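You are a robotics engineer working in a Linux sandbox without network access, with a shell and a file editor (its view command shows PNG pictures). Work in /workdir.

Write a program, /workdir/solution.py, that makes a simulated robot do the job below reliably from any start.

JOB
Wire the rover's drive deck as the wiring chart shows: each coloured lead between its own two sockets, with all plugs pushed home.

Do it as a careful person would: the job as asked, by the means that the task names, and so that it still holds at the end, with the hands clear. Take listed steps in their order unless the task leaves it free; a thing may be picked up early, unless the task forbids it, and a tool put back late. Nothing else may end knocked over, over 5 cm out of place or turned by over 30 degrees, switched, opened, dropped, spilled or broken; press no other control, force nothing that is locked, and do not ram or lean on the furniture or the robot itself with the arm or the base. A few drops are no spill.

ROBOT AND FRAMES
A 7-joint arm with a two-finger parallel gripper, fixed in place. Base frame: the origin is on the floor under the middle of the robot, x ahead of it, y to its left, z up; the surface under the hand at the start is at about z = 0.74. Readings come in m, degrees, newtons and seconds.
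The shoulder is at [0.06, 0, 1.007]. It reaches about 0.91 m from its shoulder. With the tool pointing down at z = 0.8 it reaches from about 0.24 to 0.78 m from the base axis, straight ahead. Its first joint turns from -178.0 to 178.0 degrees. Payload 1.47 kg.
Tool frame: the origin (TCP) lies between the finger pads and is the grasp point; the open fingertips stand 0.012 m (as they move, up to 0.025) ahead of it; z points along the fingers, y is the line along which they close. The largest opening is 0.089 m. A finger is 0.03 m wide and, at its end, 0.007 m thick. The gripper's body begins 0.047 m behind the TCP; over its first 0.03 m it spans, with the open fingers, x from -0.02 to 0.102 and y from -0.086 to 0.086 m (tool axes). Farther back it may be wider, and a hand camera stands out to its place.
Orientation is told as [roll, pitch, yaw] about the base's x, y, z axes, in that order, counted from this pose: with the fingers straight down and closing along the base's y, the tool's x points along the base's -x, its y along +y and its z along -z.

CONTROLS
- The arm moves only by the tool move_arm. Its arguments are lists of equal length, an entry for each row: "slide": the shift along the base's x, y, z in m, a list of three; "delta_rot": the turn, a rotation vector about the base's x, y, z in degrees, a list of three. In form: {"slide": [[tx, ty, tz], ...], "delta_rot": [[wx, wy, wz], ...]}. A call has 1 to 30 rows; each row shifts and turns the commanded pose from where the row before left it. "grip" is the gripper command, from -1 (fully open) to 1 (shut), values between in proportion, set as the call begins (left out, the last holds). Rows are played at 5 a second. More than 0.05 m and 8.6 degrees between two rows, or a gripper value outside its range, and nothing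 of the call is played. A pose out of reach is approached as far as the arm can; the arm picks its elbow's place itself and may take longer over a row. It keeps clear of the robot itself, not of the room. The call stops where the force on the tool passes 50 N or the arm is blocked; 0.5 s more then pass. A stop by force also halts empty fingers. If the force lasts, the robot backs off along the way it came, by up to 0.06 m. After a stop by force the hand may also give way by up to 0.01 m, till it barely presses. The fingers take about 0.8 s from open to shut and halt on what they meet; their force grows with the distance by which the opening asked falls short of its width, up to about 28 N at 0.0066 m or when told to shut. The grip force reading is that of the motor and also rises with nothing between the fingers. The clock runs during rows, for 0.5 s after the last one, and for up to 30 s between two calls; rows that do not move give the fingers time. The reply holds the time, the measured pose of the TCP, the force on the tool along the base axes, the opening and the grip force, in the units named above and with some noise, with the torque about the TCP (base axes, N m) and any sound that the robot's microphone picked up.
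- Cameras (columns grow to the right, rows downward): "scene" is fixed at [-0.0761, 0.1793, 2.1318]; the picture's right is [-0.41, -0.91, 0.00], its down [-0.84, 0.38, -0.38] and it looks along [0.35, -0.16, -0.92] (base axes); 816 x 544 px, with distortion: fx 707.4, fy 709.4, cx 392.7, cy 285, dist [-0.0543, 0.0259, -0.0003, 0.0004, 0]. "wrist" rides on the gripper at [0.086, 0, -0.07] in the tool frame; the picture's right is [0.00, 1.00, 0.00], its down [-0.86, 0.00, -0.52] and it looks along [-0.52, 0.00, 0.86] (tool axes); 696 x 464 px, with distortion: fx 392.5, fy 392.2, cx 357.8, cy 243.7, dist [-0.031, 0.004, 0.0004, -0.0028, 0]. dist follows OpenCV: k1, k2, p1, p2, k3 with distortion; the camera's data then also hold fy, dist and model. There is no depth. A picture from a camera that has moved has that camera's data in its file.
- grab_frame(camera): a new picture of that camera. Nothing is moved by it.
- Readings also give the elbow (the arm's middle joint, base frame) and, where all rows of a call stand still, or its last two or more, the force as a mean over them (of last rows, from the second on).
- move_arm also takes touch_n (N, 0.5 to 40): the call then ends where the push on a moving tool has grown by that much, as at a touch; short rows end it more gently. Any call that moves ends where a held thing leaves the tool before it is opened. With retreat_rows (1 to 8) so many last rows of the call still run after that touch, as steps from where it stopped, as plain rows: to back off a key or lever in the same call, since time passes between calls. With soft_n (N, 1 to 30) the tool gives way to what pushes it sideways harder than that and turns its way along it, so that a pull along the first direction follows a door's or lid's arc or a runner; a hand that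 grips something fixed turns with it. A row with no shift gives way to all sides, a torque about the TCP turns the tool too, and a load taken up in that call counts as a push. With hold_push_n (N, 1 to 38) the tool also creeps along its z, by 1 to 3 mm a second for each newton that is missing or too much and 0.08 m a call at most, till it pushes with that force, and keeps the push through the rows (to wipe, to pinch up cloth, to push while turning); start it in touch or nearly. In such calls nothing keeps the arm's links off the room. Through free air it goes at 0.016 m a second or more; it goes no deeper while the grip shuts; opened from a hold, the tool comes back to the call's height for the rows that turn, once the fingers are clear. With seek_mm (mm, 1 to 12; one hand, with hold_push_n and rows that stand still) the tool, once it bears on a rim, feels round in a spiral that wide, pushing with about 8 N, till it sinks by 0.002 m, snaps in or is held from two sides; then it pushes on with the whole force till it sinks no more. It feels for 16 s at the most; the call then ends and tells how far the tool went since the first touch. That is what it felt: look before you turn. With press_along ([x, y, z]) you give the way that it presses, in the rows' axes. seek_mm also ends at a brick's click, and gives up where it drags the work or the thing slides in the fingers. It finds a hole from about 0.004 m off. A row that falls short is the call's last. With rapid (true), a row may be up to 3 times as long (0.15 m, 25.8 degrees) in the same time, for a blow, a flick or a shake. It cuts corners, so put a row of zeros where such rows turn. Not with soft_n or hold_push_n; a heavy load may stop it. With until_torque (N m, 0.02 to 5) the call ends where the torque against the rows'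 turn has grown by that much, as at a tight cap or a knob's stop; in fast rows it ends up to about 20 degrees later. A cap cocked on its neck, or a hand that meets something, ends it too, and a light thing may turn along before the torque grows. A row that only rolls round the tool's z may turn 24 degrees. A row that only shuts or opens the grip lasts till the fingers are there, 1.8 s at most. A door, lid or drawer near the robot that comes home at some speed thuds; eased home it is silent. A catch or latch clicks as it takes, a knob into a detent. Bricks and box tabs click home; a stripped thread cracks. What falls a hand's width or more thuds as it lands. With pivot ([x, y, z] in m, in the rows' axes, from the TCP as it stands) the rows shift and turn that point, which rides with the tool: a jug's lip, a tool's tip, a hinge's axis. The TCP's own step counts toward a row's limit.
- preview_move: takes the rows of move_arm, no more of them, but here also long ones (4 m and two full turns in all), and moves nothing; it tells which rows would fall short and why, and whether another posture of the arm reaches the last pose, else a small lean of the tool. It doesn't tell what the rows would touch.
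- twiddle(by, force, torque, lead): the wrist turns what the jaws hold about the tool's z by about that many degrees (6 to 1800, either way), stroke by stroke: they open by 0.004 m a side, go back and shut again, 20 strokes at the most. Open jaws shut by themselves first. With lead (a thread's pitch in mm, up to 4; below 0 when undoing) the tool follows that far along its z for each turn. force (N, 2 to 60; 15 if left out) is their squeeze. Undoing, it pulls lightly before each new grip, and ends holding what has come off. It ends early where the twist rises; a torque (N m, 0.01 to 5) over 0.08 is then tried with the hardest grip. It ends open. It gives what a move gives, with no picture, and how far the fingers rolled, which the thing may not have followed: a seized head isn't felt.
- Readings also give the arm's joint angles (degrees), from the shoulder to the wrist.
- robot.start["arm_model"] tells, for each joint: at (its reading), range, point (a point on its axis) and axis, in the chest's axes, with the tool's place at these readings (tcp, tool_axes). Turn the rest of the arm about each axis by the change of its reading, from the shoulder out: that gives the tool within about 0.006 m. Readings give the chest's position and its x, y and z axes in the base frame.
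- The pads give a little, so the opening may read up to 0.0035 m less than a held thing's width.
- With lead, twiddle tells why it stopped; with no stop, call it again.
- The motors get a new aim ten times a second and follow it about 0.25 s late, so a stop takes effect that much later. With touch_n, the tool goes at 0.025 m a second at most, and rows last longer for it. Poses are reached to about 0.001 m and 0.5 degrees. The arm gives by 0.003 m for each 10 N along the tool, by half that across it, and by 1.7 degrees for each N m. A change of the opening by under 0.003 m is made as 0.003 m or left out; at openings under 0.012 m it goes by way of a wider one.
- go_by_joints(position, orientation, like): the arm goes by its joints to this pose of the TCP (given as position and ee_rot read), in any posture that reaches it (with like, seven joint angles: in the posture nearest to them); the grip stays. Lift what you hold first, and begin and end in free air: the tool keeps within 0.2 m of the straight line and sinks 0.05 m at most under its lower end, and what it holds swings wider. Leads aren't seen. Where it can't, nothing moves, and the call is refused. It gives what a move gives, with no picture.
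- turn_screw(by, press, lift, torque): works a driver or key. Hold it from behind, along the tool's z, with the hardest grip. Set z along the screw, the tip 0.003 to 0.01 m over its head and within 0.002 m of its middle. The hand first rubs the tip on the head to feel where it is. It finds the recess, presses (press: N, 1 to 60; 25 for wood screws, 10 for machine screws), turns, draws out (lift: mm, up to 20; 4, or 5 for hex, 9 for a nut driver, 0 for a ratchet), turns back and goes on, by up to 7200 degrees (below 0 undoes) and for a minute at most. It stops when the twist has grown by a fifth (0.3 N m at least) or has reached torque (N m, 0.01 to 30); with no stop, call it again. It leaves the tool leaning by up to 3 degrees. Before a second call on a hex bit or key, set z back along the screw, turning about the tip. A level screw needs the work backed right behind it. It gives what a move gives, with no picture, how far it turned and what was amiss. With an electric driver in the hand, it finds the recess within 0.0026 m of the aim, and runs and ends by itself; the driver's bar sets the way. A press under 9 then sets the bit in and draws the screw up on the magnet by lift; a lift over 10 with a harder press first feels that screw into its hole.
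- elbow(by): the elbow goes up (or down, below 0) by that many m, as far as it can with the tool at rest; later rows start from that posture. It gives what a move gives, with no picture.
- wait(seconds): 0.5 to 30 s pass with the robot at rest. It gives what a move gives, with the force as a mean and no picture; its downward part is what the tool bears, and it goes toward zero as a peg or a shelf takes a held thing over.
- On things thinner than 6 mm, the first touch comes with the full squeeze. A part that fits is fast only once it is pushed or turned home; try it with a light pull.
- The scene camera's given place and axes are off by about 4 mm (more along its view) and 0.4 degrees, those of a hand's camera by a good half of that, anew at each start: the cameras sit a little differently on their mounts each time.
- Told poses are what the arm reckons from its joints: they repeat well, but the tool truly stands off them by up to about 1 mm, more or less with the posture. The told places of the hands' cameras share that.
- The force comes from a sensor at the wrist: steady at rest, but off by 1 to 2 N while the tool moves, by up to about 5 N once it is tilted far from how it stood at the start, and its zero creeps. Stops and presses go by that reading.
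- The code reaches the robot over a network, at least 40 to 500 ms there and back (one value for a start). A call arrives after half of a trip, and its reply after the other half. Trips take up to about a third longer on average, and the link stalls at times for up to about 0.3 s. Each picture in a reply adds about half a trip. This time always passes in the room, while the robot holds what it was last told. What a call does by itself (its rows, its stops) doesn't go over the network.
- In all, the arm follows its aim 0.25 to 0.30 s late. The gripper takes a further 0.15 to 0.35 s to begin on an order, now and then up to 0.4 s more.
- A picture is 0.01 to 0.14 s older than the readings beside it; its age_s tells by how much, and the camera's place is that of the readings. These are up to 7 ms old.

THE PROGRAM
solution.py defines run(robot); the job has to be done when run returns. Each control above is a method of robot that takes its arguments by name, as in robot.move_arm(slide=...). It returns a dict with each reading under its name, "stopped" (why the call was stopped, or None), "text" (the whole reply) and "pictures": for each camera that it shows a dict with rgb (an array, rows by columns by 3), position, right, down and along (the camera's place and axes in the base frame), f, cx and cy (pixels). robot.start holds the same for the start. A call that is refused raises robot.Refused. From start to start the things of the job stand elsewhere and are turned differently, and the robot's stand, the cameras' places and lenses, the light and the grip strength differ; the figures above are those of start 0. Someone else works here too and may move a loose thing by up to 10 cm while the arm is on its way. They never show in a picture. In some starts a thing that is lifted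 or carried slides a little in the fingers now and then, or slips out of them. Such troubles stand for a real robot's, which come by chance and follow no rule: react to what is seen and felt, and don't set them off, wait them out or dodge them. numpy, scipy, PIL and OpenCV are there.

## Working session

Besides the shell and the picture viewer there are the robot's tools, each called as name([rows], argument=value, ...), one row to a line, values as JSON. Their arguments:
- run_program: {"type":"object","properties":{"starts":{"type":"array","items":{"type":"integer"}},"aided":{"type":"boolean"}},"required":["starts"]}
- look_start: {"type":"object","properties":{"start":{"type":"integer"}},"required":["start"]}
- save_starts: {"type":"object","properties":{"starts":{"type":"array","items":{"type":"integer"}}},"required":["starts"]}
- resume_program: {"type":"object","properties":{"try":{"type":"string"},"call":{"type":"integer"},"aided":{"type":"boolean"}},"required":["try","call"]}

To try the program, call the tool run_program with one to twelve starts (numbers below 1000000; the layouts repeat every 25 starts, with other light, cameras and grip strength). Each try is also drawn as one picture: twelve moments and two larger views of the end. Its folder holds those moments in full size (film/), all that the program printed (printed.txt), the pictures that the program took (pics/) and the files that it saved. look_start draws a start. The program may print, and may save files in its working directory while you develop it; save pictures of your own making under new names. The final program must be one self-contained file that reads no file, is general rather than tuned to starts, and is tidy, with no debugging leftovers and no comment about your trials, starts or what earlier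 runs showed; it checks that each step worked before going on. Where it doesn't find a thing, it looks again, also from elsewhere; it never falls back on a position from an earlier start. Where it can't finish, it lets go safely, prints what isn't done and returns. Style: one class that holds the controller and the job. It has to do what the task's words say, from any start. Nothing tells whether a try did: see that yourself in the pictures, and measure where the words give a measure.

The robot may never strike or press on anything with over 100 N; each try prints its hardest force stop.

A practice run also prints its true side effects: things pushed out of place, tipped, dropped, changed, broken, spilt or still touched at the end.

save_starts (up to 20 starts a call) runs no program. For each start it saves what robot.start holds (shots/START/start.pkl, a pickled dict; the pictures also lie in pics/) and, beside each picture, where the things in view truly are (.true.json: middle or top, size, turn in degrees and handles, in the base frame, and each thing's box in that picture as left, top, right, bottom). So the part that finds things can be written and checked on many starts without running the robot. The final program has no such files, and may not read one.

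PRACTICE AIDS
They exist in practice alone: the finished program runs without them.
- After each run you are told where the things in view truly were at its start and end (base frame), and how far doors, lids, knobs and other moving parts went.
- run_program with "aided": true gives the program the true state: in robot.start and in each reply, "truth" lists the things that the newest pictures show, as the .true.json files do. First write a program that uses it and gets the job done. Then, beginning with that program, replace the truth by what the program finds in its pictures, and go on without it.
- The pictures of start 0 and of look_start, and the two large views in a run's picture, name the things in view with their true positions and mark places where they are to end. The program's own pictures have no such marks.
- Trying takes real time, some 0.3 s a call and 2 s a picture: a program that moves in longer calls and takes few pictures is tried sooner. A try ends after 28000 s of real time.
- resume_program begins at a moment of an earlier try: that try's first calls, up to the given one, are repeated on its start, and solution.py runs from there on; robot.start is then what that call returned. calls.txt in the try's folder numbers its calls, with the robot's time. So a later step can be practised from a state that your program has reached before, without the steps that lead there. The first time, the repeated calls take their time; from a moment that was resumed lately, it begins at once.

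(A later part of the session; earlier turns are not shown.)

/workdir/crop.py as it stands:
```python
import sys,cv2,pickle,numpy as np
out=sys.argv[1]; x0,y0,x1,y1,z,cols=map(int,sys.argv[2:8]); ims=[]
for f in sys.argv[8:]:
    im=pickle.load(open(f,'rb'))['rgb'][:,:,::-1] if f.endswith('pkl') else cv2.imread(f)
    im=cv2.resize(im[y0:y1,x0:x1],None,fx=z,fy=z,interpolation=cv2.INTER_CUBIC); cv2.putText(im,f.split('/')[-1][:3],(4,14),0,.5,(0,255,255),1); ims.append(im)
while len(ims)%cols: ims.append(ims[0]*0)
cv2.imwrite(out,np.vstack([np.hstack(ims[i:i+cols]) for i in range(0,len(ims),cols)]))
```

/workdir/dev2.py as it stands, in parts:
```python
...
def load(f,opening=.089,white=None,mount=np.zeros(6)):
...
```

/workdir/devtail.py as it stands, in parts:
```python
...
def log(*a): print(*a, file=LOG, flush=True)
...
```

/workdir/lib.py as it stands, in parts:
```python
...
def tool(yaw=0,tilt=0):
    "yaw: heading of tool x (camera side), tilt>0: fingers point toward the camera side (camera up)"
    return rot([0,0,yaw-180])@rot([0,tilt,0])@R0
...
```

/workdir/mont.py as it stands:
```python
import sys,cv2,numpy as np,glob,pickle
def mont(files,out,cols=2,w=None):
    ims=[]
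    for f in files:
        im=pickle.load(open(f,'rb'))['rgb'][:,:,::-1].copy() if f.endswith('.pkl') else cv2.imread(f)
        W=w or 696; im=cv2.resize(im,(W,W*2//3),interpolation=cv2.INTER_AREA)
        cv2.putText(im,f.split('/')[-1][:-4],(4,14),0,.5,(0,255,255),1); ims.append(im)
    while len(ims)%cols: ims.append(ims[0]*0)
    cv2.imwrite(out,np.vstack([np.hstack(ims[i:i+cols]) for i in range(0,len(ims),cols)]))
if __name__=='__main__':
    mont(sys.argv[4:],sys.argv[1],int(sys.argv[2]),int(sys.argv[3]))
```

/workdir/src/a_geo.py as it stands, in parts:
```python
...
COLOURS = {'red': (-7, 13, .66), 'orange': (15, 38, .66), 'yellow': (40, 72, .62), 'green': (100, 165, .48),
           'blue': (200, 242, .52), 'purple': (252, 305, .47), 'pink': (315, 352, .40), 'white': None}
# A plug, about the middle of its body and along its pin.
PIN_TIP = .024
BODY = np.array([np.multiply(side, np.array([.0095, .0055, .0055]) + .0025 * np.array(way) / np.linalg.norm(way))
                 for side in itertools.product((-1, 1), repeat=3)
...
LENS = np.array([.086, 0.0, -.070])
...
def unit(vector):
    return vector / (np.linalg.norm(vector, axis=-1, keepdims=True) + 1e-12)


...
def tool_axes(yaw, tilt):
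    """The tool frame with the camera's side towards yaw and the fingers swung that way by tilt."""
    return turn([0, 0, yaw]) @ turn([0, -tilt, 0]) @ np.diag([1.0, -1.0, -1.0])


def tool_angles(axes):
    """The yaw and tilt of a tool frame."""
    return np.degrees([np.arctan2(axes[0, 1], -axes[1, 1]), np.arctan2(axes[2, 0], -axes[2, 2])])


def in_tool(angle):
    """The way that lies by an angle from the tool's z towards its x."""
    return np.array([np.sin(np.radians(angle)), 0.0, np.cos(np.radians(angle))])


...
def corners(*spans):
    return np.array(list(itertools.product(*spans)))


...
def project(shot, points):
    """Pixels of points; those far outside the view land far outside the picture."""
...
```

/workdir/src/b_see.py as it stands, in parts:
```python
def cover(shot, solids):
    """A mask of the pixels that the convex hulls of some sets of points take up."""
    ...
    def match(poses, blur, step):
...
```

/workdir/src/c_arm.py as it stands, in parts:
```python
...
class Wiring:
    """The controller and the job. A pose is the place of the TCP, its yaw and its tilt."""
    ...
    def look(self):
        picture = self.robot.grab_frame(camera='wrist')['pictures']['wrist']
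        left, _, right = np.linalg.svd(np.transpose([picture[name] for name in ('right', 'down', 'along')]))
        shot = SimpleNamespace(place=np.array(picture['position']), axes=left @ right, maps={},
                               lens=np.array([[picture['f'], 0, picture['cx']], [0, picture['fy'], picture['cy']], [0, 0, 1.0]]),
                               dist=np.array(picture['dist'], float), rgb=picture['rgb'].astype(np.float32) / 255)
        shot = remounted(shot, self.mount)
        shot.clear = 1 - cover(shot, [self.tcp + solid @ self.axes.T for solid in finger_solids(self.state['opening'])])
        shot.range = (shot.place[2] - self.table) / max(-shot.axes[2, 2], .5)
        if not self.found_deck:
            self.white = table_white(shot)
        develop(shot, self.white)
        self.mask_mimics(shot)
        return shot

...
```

```bash
cd /workdir && for s in 0 2 5 7; do echo == $s; tail -22 runs/017_start$s/log.txt | grep -v '^  File\|^    [a-z~^]\|^Trace' | cut -c1-200 | tail -9; done; python3 mont.py v/m.png 3 620 runs/017_start0/q0{21,22,23,24,26,41,43,44}.png $(ls runs/017_start0/q*.png | tail -1) $(for s in 2 5 7; do ls runs/017_start$s/q*.png | tail -2 | head -1; done)
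```

```text
== 0
wire_end !! the plug did not go home
         ~~~~~~~~~~^^^
             ~~~~~^^^^^^^^^^^^^^^
             ~~~~~^^^^^^^^^^^^^^^
<run_path>.Trouble: the plug did not go home

  160 t204 mo5  [0.4056 -0.2104 0.9926] [-75.9 -36.3] F [-0.2, 0.2, -0.7] M [-0.06, -0.02, -0.03] 0.0158 28.2 J  
  162 t208 mo15  [0.3019 -0.0509 1.0202] [0.1000 35.1] F [0.1, -0.3, -0.2] M [0.01, -0.03, -0.01] 0.0166 28.6 J [-8, -87, -10, 172, -4, 60, -11] 
   pic 55 believed [-6.   0.  26.9] a30 off-vertical 65
== 2
During handling of the above exception, another exception occurred:

             ~~~~~^^^^^^^^^^^^^^^
                                          ~~~~~~~~~~~~~~~^^^^^^^^
             ~~~~~^^^^^^^^^^^^^^^
<run_path>.Trouble: no loose plug was found

  59 t84 mo13  [0.3034 -0.1003 1.0205] [0.0000 35.0] F [-0.7, 0.5, 0.2] M [-0.07, -0.07, -0.04] 0.0259 0.1 J [-17, -79, -16, 169, -2, 57, -24] 
   pic 23 
== 5
During handling of the above exception, another exception occurred:

             ~~~~~^^^^^^^^^^^^^^^
                 ~~~~~~~~~~~~~~~~^^^^^^^^^^^^^^^^^^^^^^^^^^^^^^^^^
             ~~~~~^^^^^^^^^^^^^^^
<run_path>.Trouble: no plug is within reach

  52 t69 mo13  [0.4038 -0.0007 1.0188] [0.0000 35.1] F [-0.1, 0.5, -0.5] M [-0.06, -0.03, -0.04] 0.0259 0.0 J [-18, -57, 18, 163, 28, 39, -20] 
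   pic 20 
== 7
wire_end !! the socket is out of reach
         ~~~~~~~~~~^^^
             ~~~~~^^^^^^^^^^^^^^^
             ~~~~~^^^^^^^^^^^^^^^
<run_path>.Trouble: the socket is out of reach

  49 t60 mo5  [0.7242 0.3457 0.9920] [6.6 58.6] F [-1.8, -1.0, 2.5] M [0.06, 0.17, 0.08] 0.0161 27.9 J  
  51 t64 mo12  [0.4508 -0.0499 1.0214] [-0.2000 35.0] F [-0.9, 0.0, 1.3] M [0.01, 0.02, -0.01] 0.0161 28.2 J  
   pic 15 believed [-6.2 -0.  26.2] a30 off-vertical 65 | true [-5.9  0.1 24.4] off-vertical 66 at [0.46, -0.05, 0.998]
```

View /workdir/v/m.png

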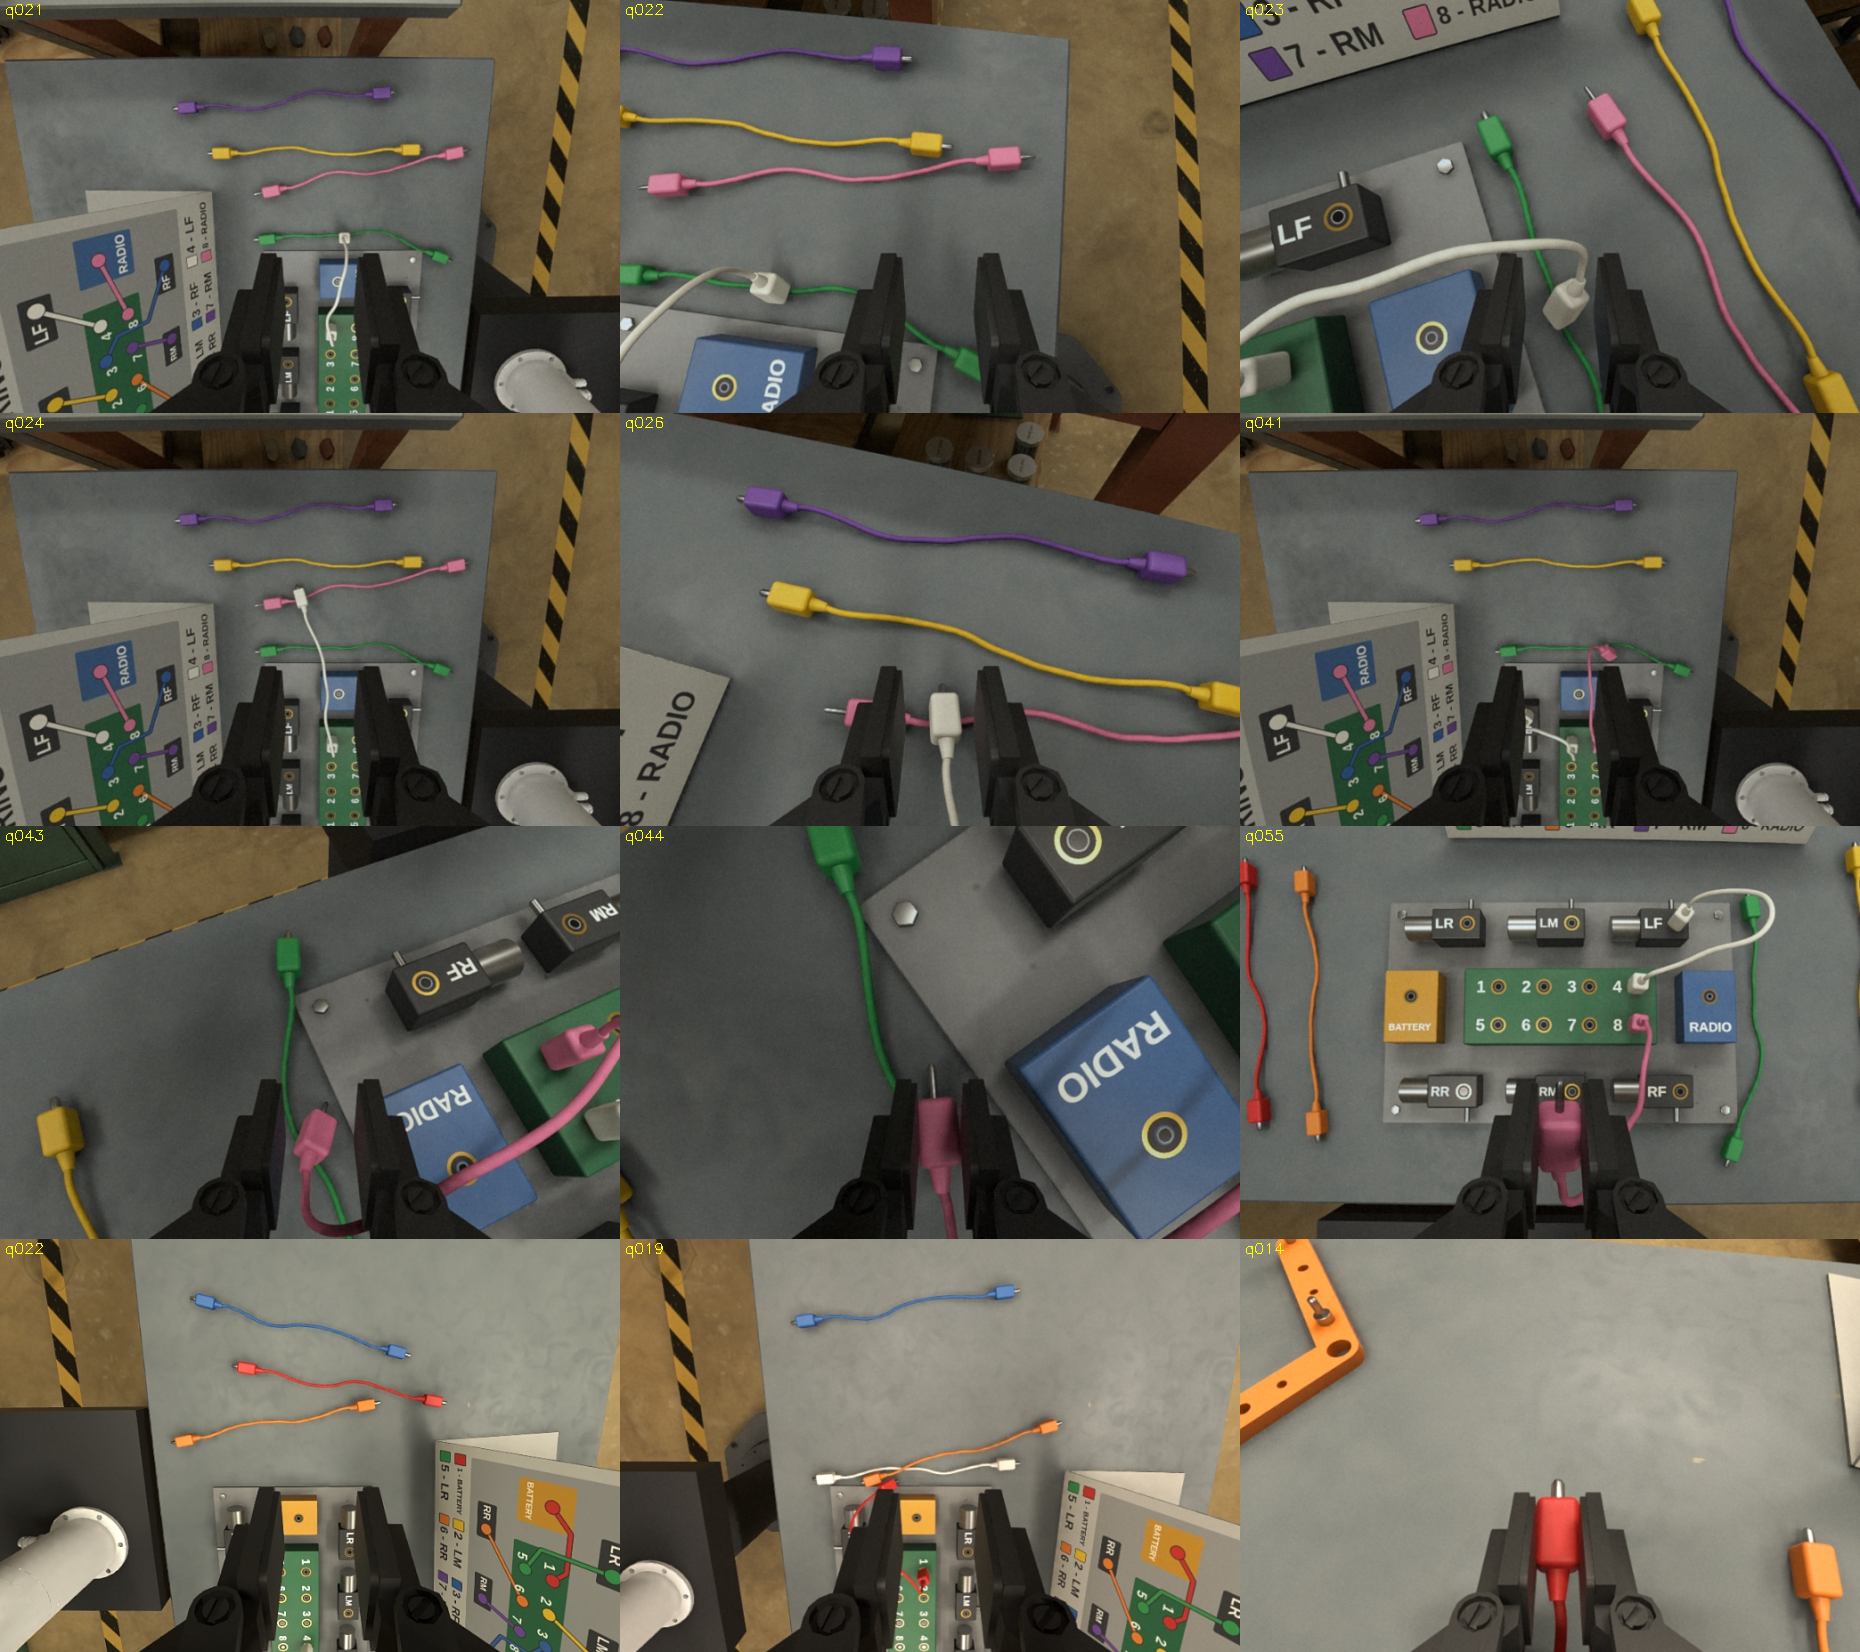

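```bash
cd /workdir && grep -h 'believed' runs/017_start{0,2,5,7}/log.txt | cut -c1-130 | awk 'NR>17 && NR<60' | head -40; python3 crop.py v/m.png 298 245 418 425 2 8 runs/017_start0/q0{14,15,17,20,28,29,31,36,37,40,44,45,46,48,55}.png runs/017_start2/q0{14,15}.png runs/017_start5/q0{14,15,17}.png runs/017_start7/q014.png runs/013_start7/p0{4,6,8}_wrist.pkl
```

```text
   pic 39 believed [-5.4 -0.  26.4] a30 off-vertical 1
   pic 40 believed [-5.4 -0.  26.4] a30 off-vertical 2
   pic 44 believed [-6.   0.  26.9] a30 off-vertical 60
   pic 45 believed [-6.   0.  26.9] a30 off-vertical 60
   pic 46 believed [-6.   0.  26.9] a30 off-vertical 0
   pic 47 believed [-6.   0.  26.9] a30 off-vertical 1
   pic 48 believed [-6.   0.  26.9] a30 off-vertical 2
   pic 49 believed [-6.   0.  26.9] a30 off-vertical 3
   pic 50 believed [-6.   0.  26.9] a30 off-vertical 9
   pic 51 believed [-6.   0.  26.9] a30 off-vertical 1
   pic 52 believed [-6.   0.  26.9] a30 off-vertical 15
   pic 53 believed [-6.   0.  26.9] a30 off-vertical 4
   pic 54 believed [-6.   0.  26.9] a30 off-vertical 7
   pic 55 believed [-6.   0.  26.9] a30 off-vertical 65
   pic 13 believed [-5.9 -0.  25.8] a34 off-vertical 93 | true [-7.5 -0.4 26.2] off-vertical 90 at [0.3, 0.147, 0.748]
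   pic 14 believed [-5.9 -0.  25.8] a34 off-vertical 93 | true [-7.9 -0.2 26.3] off-vertical 90 at [0.301, 0.147, 0.798]
   pic 15 believed [-5.9 -0.  25.8] a34 off-vertical 0 | true [-7.6 -0.1 26.2] off-vertical 2 at [0.416, -0.178, 0.84]
   pic 16 believed [-5.9 -0.  25.8] a34 off-vertical 1 | true [-8.1 -0.  26.2] off-vertical 3 at [0.415, -0.177, 0.794]
   pic 17 believed [-5.9 -0.  25.8] a34 off-vertical 1 | true [-7.9 -0.3 25.8] off-vertical 4 at [0.414, -0.176, 0.791]
   pic 18 believed [-5.9 -0.  25.8] a34 off-vertical 2 | true [-7.5 -0.4 25.6] off-vertical 4 at [0.414, -0.176, 0.787]
   pic 13 believed [-7.2  0.  26.9] a30 off-vertical 90 | true [-6.9  0.3 23.6] off-vertical 90 at [0.614, 0.339, 0.748]
   pic 14 believed [-7.2  0.  26.9] a30 off-vertical 90 | true [-6.8 -0.4 23.8] off-vertical 90 at [0.615, 0.339, 0.797]
   pic 15 believed [-7.2  0.  26.9] a30 off-vertical 0 | true [-6.   0.5 24.2] off-vertical 1 at [0.517, 0.062, 0.841]
   pic 16 believed [-7.2  0.  26.9] a30 off-vertical 1 | true [-6.5 -0.2 24.2] off-vertical 0 at [0.516, 0.064, 0.794]
   pic 17 believed [-7.2  0.  26.9] a30 off-vertical 1 | true [-6.2  0.2 24.7] off-vertical 1 at [0.515, 0.064, 0.787]
   pic 13 believed [-6.2 -0.  26.2] a30 off-vertical 89 | true [-6.5  0.4 24.9] off-vertical 90 at [0.742, 0.348, 0.748]
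   pic 14 believed [-6.2 -0.  26.2] a30 off-vertical 89 | true [-6.2 -0.2 25.1] off-vertical 90 at [0.742, 0.348, 0.797]
   pic 15 believed [-6.2 -0.  26.2] a30 off-vertical 65 | true [-5.9  0.1 24.4] off-vertical 66 at [0.46, -0.05, 0.998]
```

View /workdir/v/m.png

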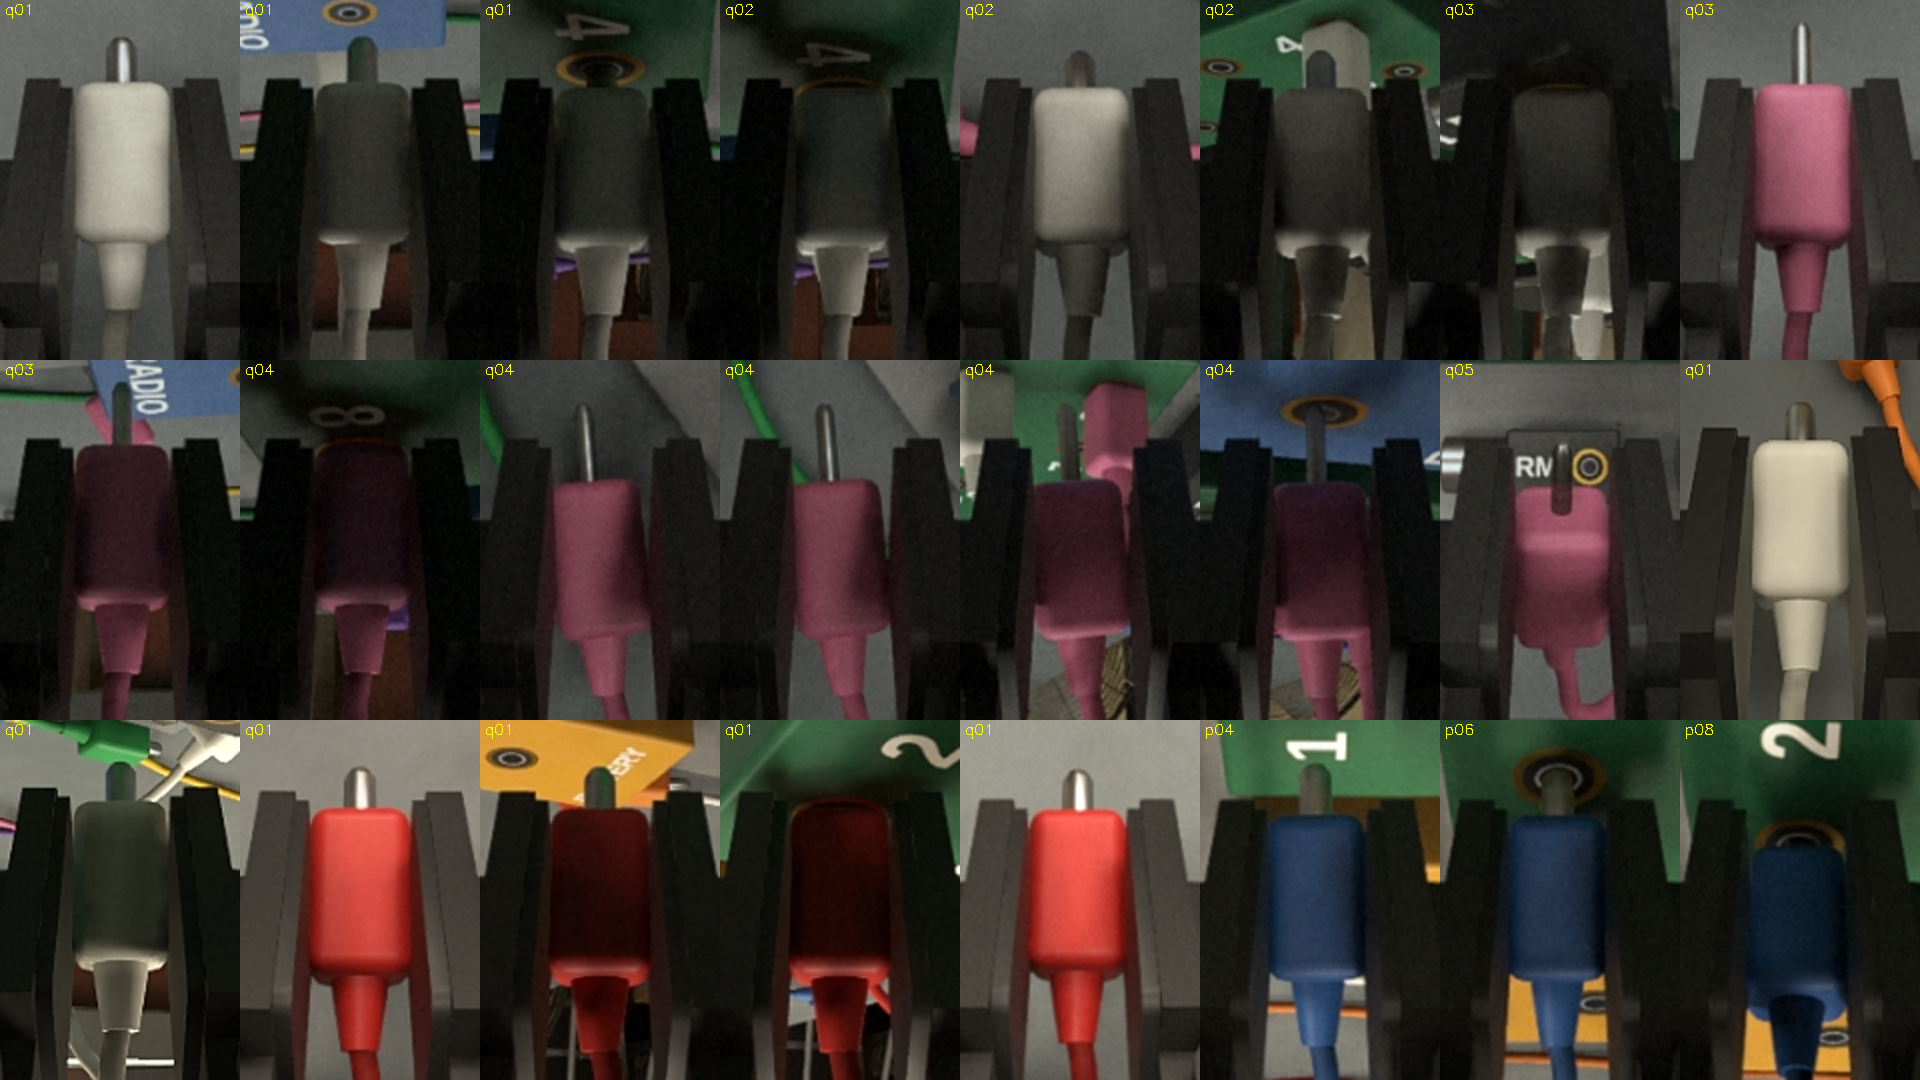

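```bash
cd /workdir && python3 - <<'EOF'
import glob,pickle,json,collections
S=collections.Counter()
for f in glob.glob('runs/*/[pq]*.pkl'):
    for x in pickle.load(open(f,'rb')).get('truth') or []:
        if 'plug' in x['name']: S[x['name'],tuple(x['size'])]+=1
for f in glob.glob('shots/*/pics/*.true.json'):
    t=json.load(open(f)); t=t if isinstance(t,list) else t.get('things',t)
    for x in t:
        if 'plug' in x['name']: S[x['name'],tuple(x['size'])]+=1
for k in sorted(S): print(k,S[k])
EOF
cat > show.py <<'EOF'
import sys,re
# show.py run [from [to]] : compact log
f=sys.argv[1]; a=int(sys.argv[2]) if len(sys.argv)>2 else 0; b=int(sys.argv[3]) if len(sys.argv)>3 else 10**9
n=0
for l in open(f'/workdir/runs/{f}/log.txt'):
    m=re.match(r'  (\d+) t',l)
    if m: n=int(m.group(1))
    if re.match(r'  File|    [a-z ~^]{2}|Trace|During|$',l) and not l.startswith('     pv'): continue
    if a<=n<=b: print(re.sub(r'(?<=[ \[-])0\.(?=\d)','.',l.rstrip()).replace(', ',' ').replace(' J','')[:210])
EOF
python3 show.py 017_start0 129 160; python3 show.py 017_start7 33 50 | head -20
```

```text
('blue plug', (0.016, 0.016, 0.046)) 768
('green plug', (0.016, 0.016, 0.046)) 765
('orange plug', (0.016, 0.016, 0.046)) 262
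('purple plug', (0.016, 0.016, 0.046)) 6
('red plug', (0.016, 0.016, 0.046)) 802
('white plug', (0.016, 0.016, 0.046)) 803
('yellow plug', (0.016, 0.016, 0.046)) 634
  129 t165 mo1 grip=1.0000 [.3658 -.2706 .7821] [144.3 30.1] F [-.1 .2 .6] M [-.01 .03 .02] .0173 27.7
   pic 44 believed [-6.   0.  26.9] a30 off-vertical 60
  131 t167 mo3  [.3657 -.2697 .8309] [144.4 30.0] F [-.1 .1 -.5] M [-.01 .03 .0] .0169 28.0
   pic 45 believed [-6.   0.  26.9] a30 off-vertical 60
bring_second [RADIO 8] call 132
 entries -> [[-75.9 -30.0] [-60.9 -30.0] [-90.9 -30.0]]
  134 t173 mo26  [.4100 -.2233 .8607] [-76.0 -29.9] F [.3 -.1 -.2] M [.02 .05 .01] .0169 27.5 [-27 17 -16 114 21 77 23]
plug_in [RADIO] call 134
   pic 46 believed [-6.   0.  26.9] a30 off-vertical 0
 sight_socket -> [.4042 -.2058 .7726]
  136 t174 mo4  [.4089 -.2240 .8205] [-76.1 -29.9] F [.0 .2 -.1] M [-.04 .02 -.01] .0169 28.1
  137 t176 mo6 hold=10 soft=1 [.4097 -.2249 .8152] [-76.0 -31.1] F [.5 .1 8.0] M [.13 -.01 -.04] .0169 27.5
   pic 47 believed [-6.   0.  26.9] a30 off-vertical 1
  139 t178 mo6 hold=18 soft=1 [.4105 -.2251 .8146] [-76.1 -32.1] F [-1.6 .9 19.5] M [.41 .1 -.09] .0166 28.2
   pic 48 believed [-6.   0.  26.9] a30 off-vertical 2
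  141 t180 mo6 hold=26 soft=1 [.4107 -.2229 .8126] [-76.0 -32.9] F [-1.8 3.0 24.8] M [.51 .13 -.11] .0166 27.8
   pic 49 believed [-6.   0.  26.9] a30 off-vertical 3
  143 t182 mo3 hold=14 [.4109 -.2254 .8109] [-76.2 -37.3] F [2.5 1.1 11.8] M [.25 -.03 -.07] .0166 27.9
  144 t183 mo6 hold=24 soft=1 [.4112 -.2259 .8104] [-76.3 -38.6] F [.0 .9 24.2] M [.45 .11 -.07] .0166 28.1
   pic 50 believed [-6.   0.  26.9] a30 off-vertical 9
  146 t185 mo6 hold=14 [.4093 -.2177 .8130] [-76.0 -28.1] F [1.7 .2 14.2] M [.15 -.06 -.08] .0166 27.4
  147 t187 mo6 hold=24 soft=1 [.4095 -.2156 .8111] [-76.2 -28.8] F [-.2 2.3 21.7] M [.25 .07 -.08] .0158 28.1
   pic 51 believed [-6.   0.  26.9] a30 off-vertical 1
  149 t190 mo8 hold=14 [.4114 -.2250 .8072] [-75.9 -44.2] F [2.5 .8 13.2] M [.25 .02 -.04] .0158 27.9
  150 t191 mo6 hold=24 soft=1 [.4119 -.2255 .8069] [-75.7 -45.3] F [.0 -.7 22.6] M [.41 .16 -.03] .0158 28.0
   pic 52 believed [-6.   0.  26.9] a30 off-vertical 15
  152 t194 mo11 hold=14 [.4085 -.2128 .8112] [-76.4 -24.8] F [1.7 -1.1 14.7] M [.01 -.04 -.02] .0158 27.7
  153 t196 mo6 hold=24 soft=1 [.4084 -.2110 .8094] [-76.5 -25.6] F [-1.2 2.5 23.4] M [.2 .04 -.1] .0158 27.7
   pic 53 believed [-6.   0.  26.9] a30 off-vertical 4
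  155 t198 mo6 hold=14 [.4096 -.2167 .8075] [-75.9 -36.0] F [1.8 1.4 14.1] M [.17 .0 -.01] .0158 27.6
  156 t200 mo6 hold=31 soft=1 [.4090 -.2128 .8024] [-75.9 -36.6] F [-.3 3.7 25.4] M [.27 .04 -.02] .0158 27.8
   pic 54 believed [-6.   0.  26.9] a30 off-vertical 7
 push_home -> False
  158 t202 mo4 hold=2 soft=1 [.4059 -.2114 .8027] [-76.0 -36.3] F [1.0 -1.0 2.7] M [.0 .0 -.01] .0158 27.2
  159 t203 mo3  [.4055 -.2107 .8466] [-75.9 -36.3] F [.1 .0 -.1] M [-.02 .03 -.01] .0158 28.2
plug_in !! the plug did not go home
wire_end !! the plug did not go home
<run_path>.Trouble: the plug did not go home
  160 t204 mo5  [.4056 -.2104 .9926] [-75.9 -36.3] F [-.2 .2 -.7] M [-.06 -.02 -.03] .0158 28.2
  33 t51 mo1 grip=1.0000 [.7240 .3463 .7663] [6.5 59.3] F [-2.1 -1.0 5.4] M [.06 .18 .04] .0161 28.3
   pic 13 believed [-6.2 -0.  26.2] a30 off-vertical 89 | true [-6.5  .4 24.9] off-vertical 90 at [.742 .348 .748]
  35 t53 mo3  [.7239 .3458 .8153] [6.6 58.7] F [-1.7 -.6 2.3] M [.04 .16 .02] .0161 28.0
   pic 14 believed [-6.2 -0.  26.2] a30 off-vertical 89 | true [-6.2 -.2 25.1] off-vertical 90 at [.742 .348 .797]
 lay_way -> 35
bring_first [1 35] call 36
 entries -> [[-133.4 -30.0] [-148.4 -30.0] [-118.4 -30.0]]
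     pv would fall short: row 3 4 (row 3: the arm is stretched; short by .027 m and 17.0 degrees; another posture of the arm reaches the last pose)
     pv would fall short: row 3 4 (row 3: the arm is stretched; short by .029 m and 22.0 degrees; another posture of the arm reaches the last pose)
     pv would fall short: row 3 4 (row 3: the arm is stretched; short by .024 m and 14.0 degrees; another posture of the arm reaches the last pose)
     pv would fall short: row 3 4 (row 3: the arm is stretched; short by .063 m and 33.0 degrees; another posture of the arm reaches the last pose)
     pv would fall short: row 3 4 5 (row 3: the arm is stretched; short by .064 m and 29.0 degrees; another posture of the arm reaches the last pose)
     pv would fall short: row 3 4 5 (row 3: the arm is stretched; short by .015 m and 11.0 degrees; another posture of the arm reaches the last pose)
     pv would fall short: row 3 4 5 (row 3: the arm is stretched; short by .065 m and 27.0 degrees; another posture of the arm reaches the last pose)
     pv would fall short: row 3 4 5 (row 3: the arm is stretched; short by .015 m and 10.0 degrees; another posture of the arm reaches the last pose)
     pv would fall short: row 2 3 4 5 (row 2: the arm is stretched; short by .022 m and 8.0 degrees; another posture of the arm reaches the last pose)
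     pv would fall short: row 3 4 5 (row 3: the arm is stretched; short by .05 m and 31.0 degrees; another posture of the arm reaches the last pose)
     pv would fall short: row 2 3 4 5 (row 2: the arm is stretched; short by .024 m and 8.0 degrees; another posture of the arm reaches the last pose)
     pv would fall short: row 3 4 5 6 (row 3: the arm is stretched; short by .051 m and 28.0 degrees; another posture of the arm reaches the last pose)
bring_first !! the socket is out of reach
```

```bash
cd /workdir && cat > src/b_zhand.py <<'EOF'


def edge_strength(shot, hold, lateral):
    """How marked the edges are that a held plug would show, for arrays of tips and angles: body, then pin."""
    angle = np.radians(hold.angle)[:, None]
    along = np.stack([np.sin(angle), 0 * angle, np.cos(angle)], -1)
    facing = np.stack([np.cos(angle), 0 * angle, -np.sin(angle)], -1)
    length, radius = PINS[hold.colour]
    middle = hold.tip[:, None] - length * along

    def rim(balls, extreme=None):
        """The outward change of brightness at the outline of balls: along, across, radius, way in the picture."""
        u, y, r, way = np.array(balls, float).T
        outward = np.stack([np.sin(np.radians(way)), -np.cos(np.radians(way))], -1)
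        options = []
        for v in ((.0055, -.0055) if extreme else (0,)):
            centres = shot.tcp + (middle + u[:, None] * along + v * facing + (y + lateral)[:, None] * (0, 1, 0)) @ shot.tool.T
            depth = (centres - shot.place) @ shot.axes[:, 2]
            options.append(project(shot, centres) + outward * (r * shot.lens[0, 0] / depth)[..., None])
        at = np.where(((options[0] - options[-1]) * outward).sum(-1, keepdims=True) > 0, options[0], options[-1])
        outer, inner = (cv2.remap(shot.tone, *(at + side * outward).astype(np.float32).transpose(2, 0, 1), cv2.INTER_CUBIC)
                        for side in (1, -1))
        return outer - inner

    def marked(change, usual):
        return change / (np.abs(change) + usual)

    def edge(balls, extreme=True, usual=.12):
        return marked(np.linalg.norm(rim(balls, extreme).mean(1), axis=-1), usual)

    body = 2 * edge([(.0095, side * y, .0025, 0) for side in (-1, 1) for y in (.0034, .0042, .005)])
    for side in (-1, 1):
        body = body + edge([(u, side * .0055, .0025, side * 90) for u in (-.008, -.004, 0, .004, .008)])
        body = body + .5 * edge([(.0095, side * .0055, .0025, side * 45)])
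        body = body + .5 * edge([(-.0095, side * .0055, .0025, 180), (-.0095, side * .0055, .0025, side * 150)])
        body = body + .3 * edge([(-.016, 0, .0038, side * 90), (-.02, 0, .0033, side * 90)], False)
    tip = rim([(length - radius, 0, radius, way) for way in (-70, -45, -20, 0, 20, 45, 70)]).mean(-1)
    return body, marked(tip, .04).mean(1)


def fit_hold(shot, hold, spread):
    """The hold that best explains a picture of a plug in the fingers, and how marked its edges and its pin are.

    The spread is how far the hold is in doubt: across the line of sight, along it, and in its angle.
    """
    length = PINS[hold.colour][0]
    middle = hold.tip - length * in_tool(hold.angle)
    sight = unit(middle - LENS)
    across = np.cross((0, 1, 0), sight)

    def holds(changes):
        angle = hold.angle + changes[:, 2]
        tips = middle + changes[:, :1] * across + changes[:, 1:2] * sight + length * np.array([in_tool(a) for a in angle])
        return SimpleNamespace(colour=hold.colour, tip=tips, angle=angle)

    best, lateral = np.zeros(3), 0.0
    for reach, steps in ((3 * np.array(spread), (.0004, .0015, 4)), ((.0006, .002, 6), (.0001, .0005, 1))):
        changes = best + corners(*(np.arange(-int(r / s), int(r / s) + 1) * s for r, s in zip(reach, steps)))
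        body, pin = edge_strength(shot, holds(changes), lateral)
        index = (body + 1.5 * pin - .25 * np.log1p((changes / spread) ** 2).sum(1)).argmax()
        best = changes[index]
        lateral = max(np.arange(-.001, .0011, .0001), key=lambda y: edge_strength(shot, holds(best[None]), y)[0][0])
    found = holds(best[None])
    return SimpleNamespace(colour=hold.colour, tip=found.tip[0] + (0, lateral, 0), angle=found.angle[0]), body[index], pin[index]
EOF
python3 - <<'EOF'
s=open('/workdir/src/a_geo.py').read()
s=s.replace("PIN_TIP = .024\n","PINS = {colour: (.0275, .0015) if colour == 'pink' else (.024, .0025) for colour in COLOURS}  # its tip, its radius\n")
open('/workdir/src/a_geo.py','w').write(s)
EOF
cat > dev3.py <<'EOF'
import pickle,glob,time,os,sys,numpy as np
np.set_printoptions(precision=4,suppress=True,linewidth=180)
exec(compile(''.join(open(f).read() for f in sorted(glob.glob('/workdir/src/[a-d]_*.py'))),'src','exec'))
class FakeRobot:
    def grab_frame(s,camera): return {'pictures':{'wrist':s.q}}
def load(f):
    "returns a Wiring in the state of that picture, the shot and the record"
    q=pickle.load(open(f,'rb'))
    if q['rgb'] is None: q['rgb']=cv2.imread(f[:-4]+'.png')[...,::-1].copy()
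    r=FakeRobot(); r.q=q
    r.start=dict(position=q['tcp'],ee_rot=Rotation.from_matrix(q['R']@tool_axes(180,0).T).as_euler('xyz',degrees=True),force=[0,0,0],moment=[0,0,0],text='',opening=q.get('opening',.016))
    r.start['joint angles']=[0]*7
    w=Wiring(r)
    if 'deck' in q:
        w.mount,w.white,w.deck,w.skew,w.chart,w.seated=[q[k] for k in('mount','white','deck','skew','chart','seated')]; w.found_deck=w.white is not None
        w.held=SimpleNamespace(**q['held']) if q['held'] else None
    return w,w.look(),q
def true_plug(q,colour,near,r=.06):
    P=[x for x in q['truth'] or [] if x['name']==colour+' plug' and np.linalg.norm(np.array(x['centre'])-near)<r]
    return min(P,key=lambda x:np.linalg.norm(np.array(x['centre'])-near)) if P else None
EOF
python3 - <<'EOF'
s=open('/workdir/src/c_arm.py').read()
s=s.replace("        shot.clear = 1 - cover(","        shot.tcp, shot.tool = self.tcp, self.axes\n        shot.tone = np.log(cv2.GaussianBlur(shot.rgb, (0, 0), .6) + .06)\n        shot.clear = 1 - cover(")
open('/workdir/src/c_arm.py','w').write(s)
EOF
cat > t_hand.py <<'EOF'
from dev3 import *
rng=np.random.default_rng(0); out=[]
for f in sorted(sum((glob.glob(f'runs/{r}*/q*.pkl') for r in sys.argv[1:]),[])):
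    q=pickle.load(open(f,'rb'))
    if not q['held']: continue
    yaw,tilt=tool_angles(q['R'])
    if tilt<10: continue
    w,s,q=load(f); h=w.held; T=true_plug(q,h.colour,q['tcp'])
    if h.colour=='pink': h.tip=h.tip+.0035*in_tool(h.angle)
    t=time.time(); g,b,p=fit_hold(s,h,(.003,.003,10)); t=time.time()-t
    mid=lambda h:(h.tip-(PINS[h.colour][0]-.001)*in_tool(h.angle))*1000
    print(f[5:-4],h.colour,'prior',mid(h).round(1),round(h.angle),'fit',mid(g).round(1),round(g.angle),f'{b:.1f} {p:.2f} {t:.1f}s','true',*([((np.array(T['centre'])-q['tcp'])@q['R']*1000).round(1),round(T['tilt']-tilt)] if T else []))
EOF
python3 t_hand.py 017
```

```text
017_start0/q013 white prior [-3.6 -0.  25.7] 44 fit [-1.7  0.1 24.7] 51 5.3 0.25 0.2s true [-5.8  0.9 27.2] 39
017_start0/q014 white prior [-3.6 -0.  25.7] 44 fit [-2.9  0.6 25.6] 49 5.1 0.06 0.2s true [-6.2  0.5 27.2] 39
017_start0/q027 white prior [-5.5  0.  26.8] 30 fit [-5.1  0.2 27.5] 19 4.9 0.60 0.2s true [-6.2  0.5 25.8] 28
017_start0/q028 white prior [-5.5  0.  26.8] 30 fit [-4.6  1.1 26.5] 19 5.1 0.86 0.1s true [-5.7 -0.1 25.4] 28
017_start0/q035 pink prior [-5.4  0.  26.4] 30 fit [-6.5  1.  28.1] 29 5.0 0.62 0.1s true
017_start0/q036 pink prior [-5.4  0.  26.4] 30 fit [-5.2  1.1 25.9] 28 4.9 0.28 0.2s true
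017_start0/q044 pink prior [-6.   0.  26.9] 30 fit [-7.3 -0.2 23.8] 51 4.3 0.37 0.1s true
017_start0/q045 pink prior [-6.   0.  26.9] 30 fit [-9.  -0.4 24.4] 41 4.4 0.12 0.2s true
017_start0/q055 pink prior [-6.   0.  26.9] 30 fit [-11.4   0.7  23.2] 28 4.6 0.63 0.1s true
017_start2/q013 white prior [-5.9 -0.  25.8] 34 fit [-5.8  0.7 24.6] 22 5.4 0.34 0.2s true [-7.5 -0.4 26.2] 31
017_start2/q014 white prior [-5.9 -0.  25.8] 34 fit [-10.2   0.5  30.1] 24 5.6 0.64 0.2s true [-7.9 -0.2 26.3] 31
017_start5/q013 red prior [-7.2  0.  26.9] 30 fit [-7.  -0.3 28.5] 28 5.0 0.19 0.2s true [-6.9  0.3 23.6] 30
017_start5/q014 red prior [-7.2  0.  26.9] 30 fit [-5.5 -0.8 25.9] 21 5.1 0.75 0.2s true [-6.8 -0.4 23.8] 30
017_start7/q013 red prior [-6.2 -0.  26.2] 30 fit [-6.2 -0.1 25.5] 26 4.9 0.86 0.2s true [-6.5  0.4 24.9] 31
017_start7/q014 red prior [-6.2 -0.  26.2] 30 fit [-5.  -0.1 26.1] 22 5.3 0.87 0.2s true [-6.2 -0.2 25.1] 31
017_start7/q015 red prior [-6.2 -0.  26.2] 30 fit [-6.1 -0.2 26.3] 28 5.2 0.61 0.2s true [-5.9  0.1 24.4] 31
```

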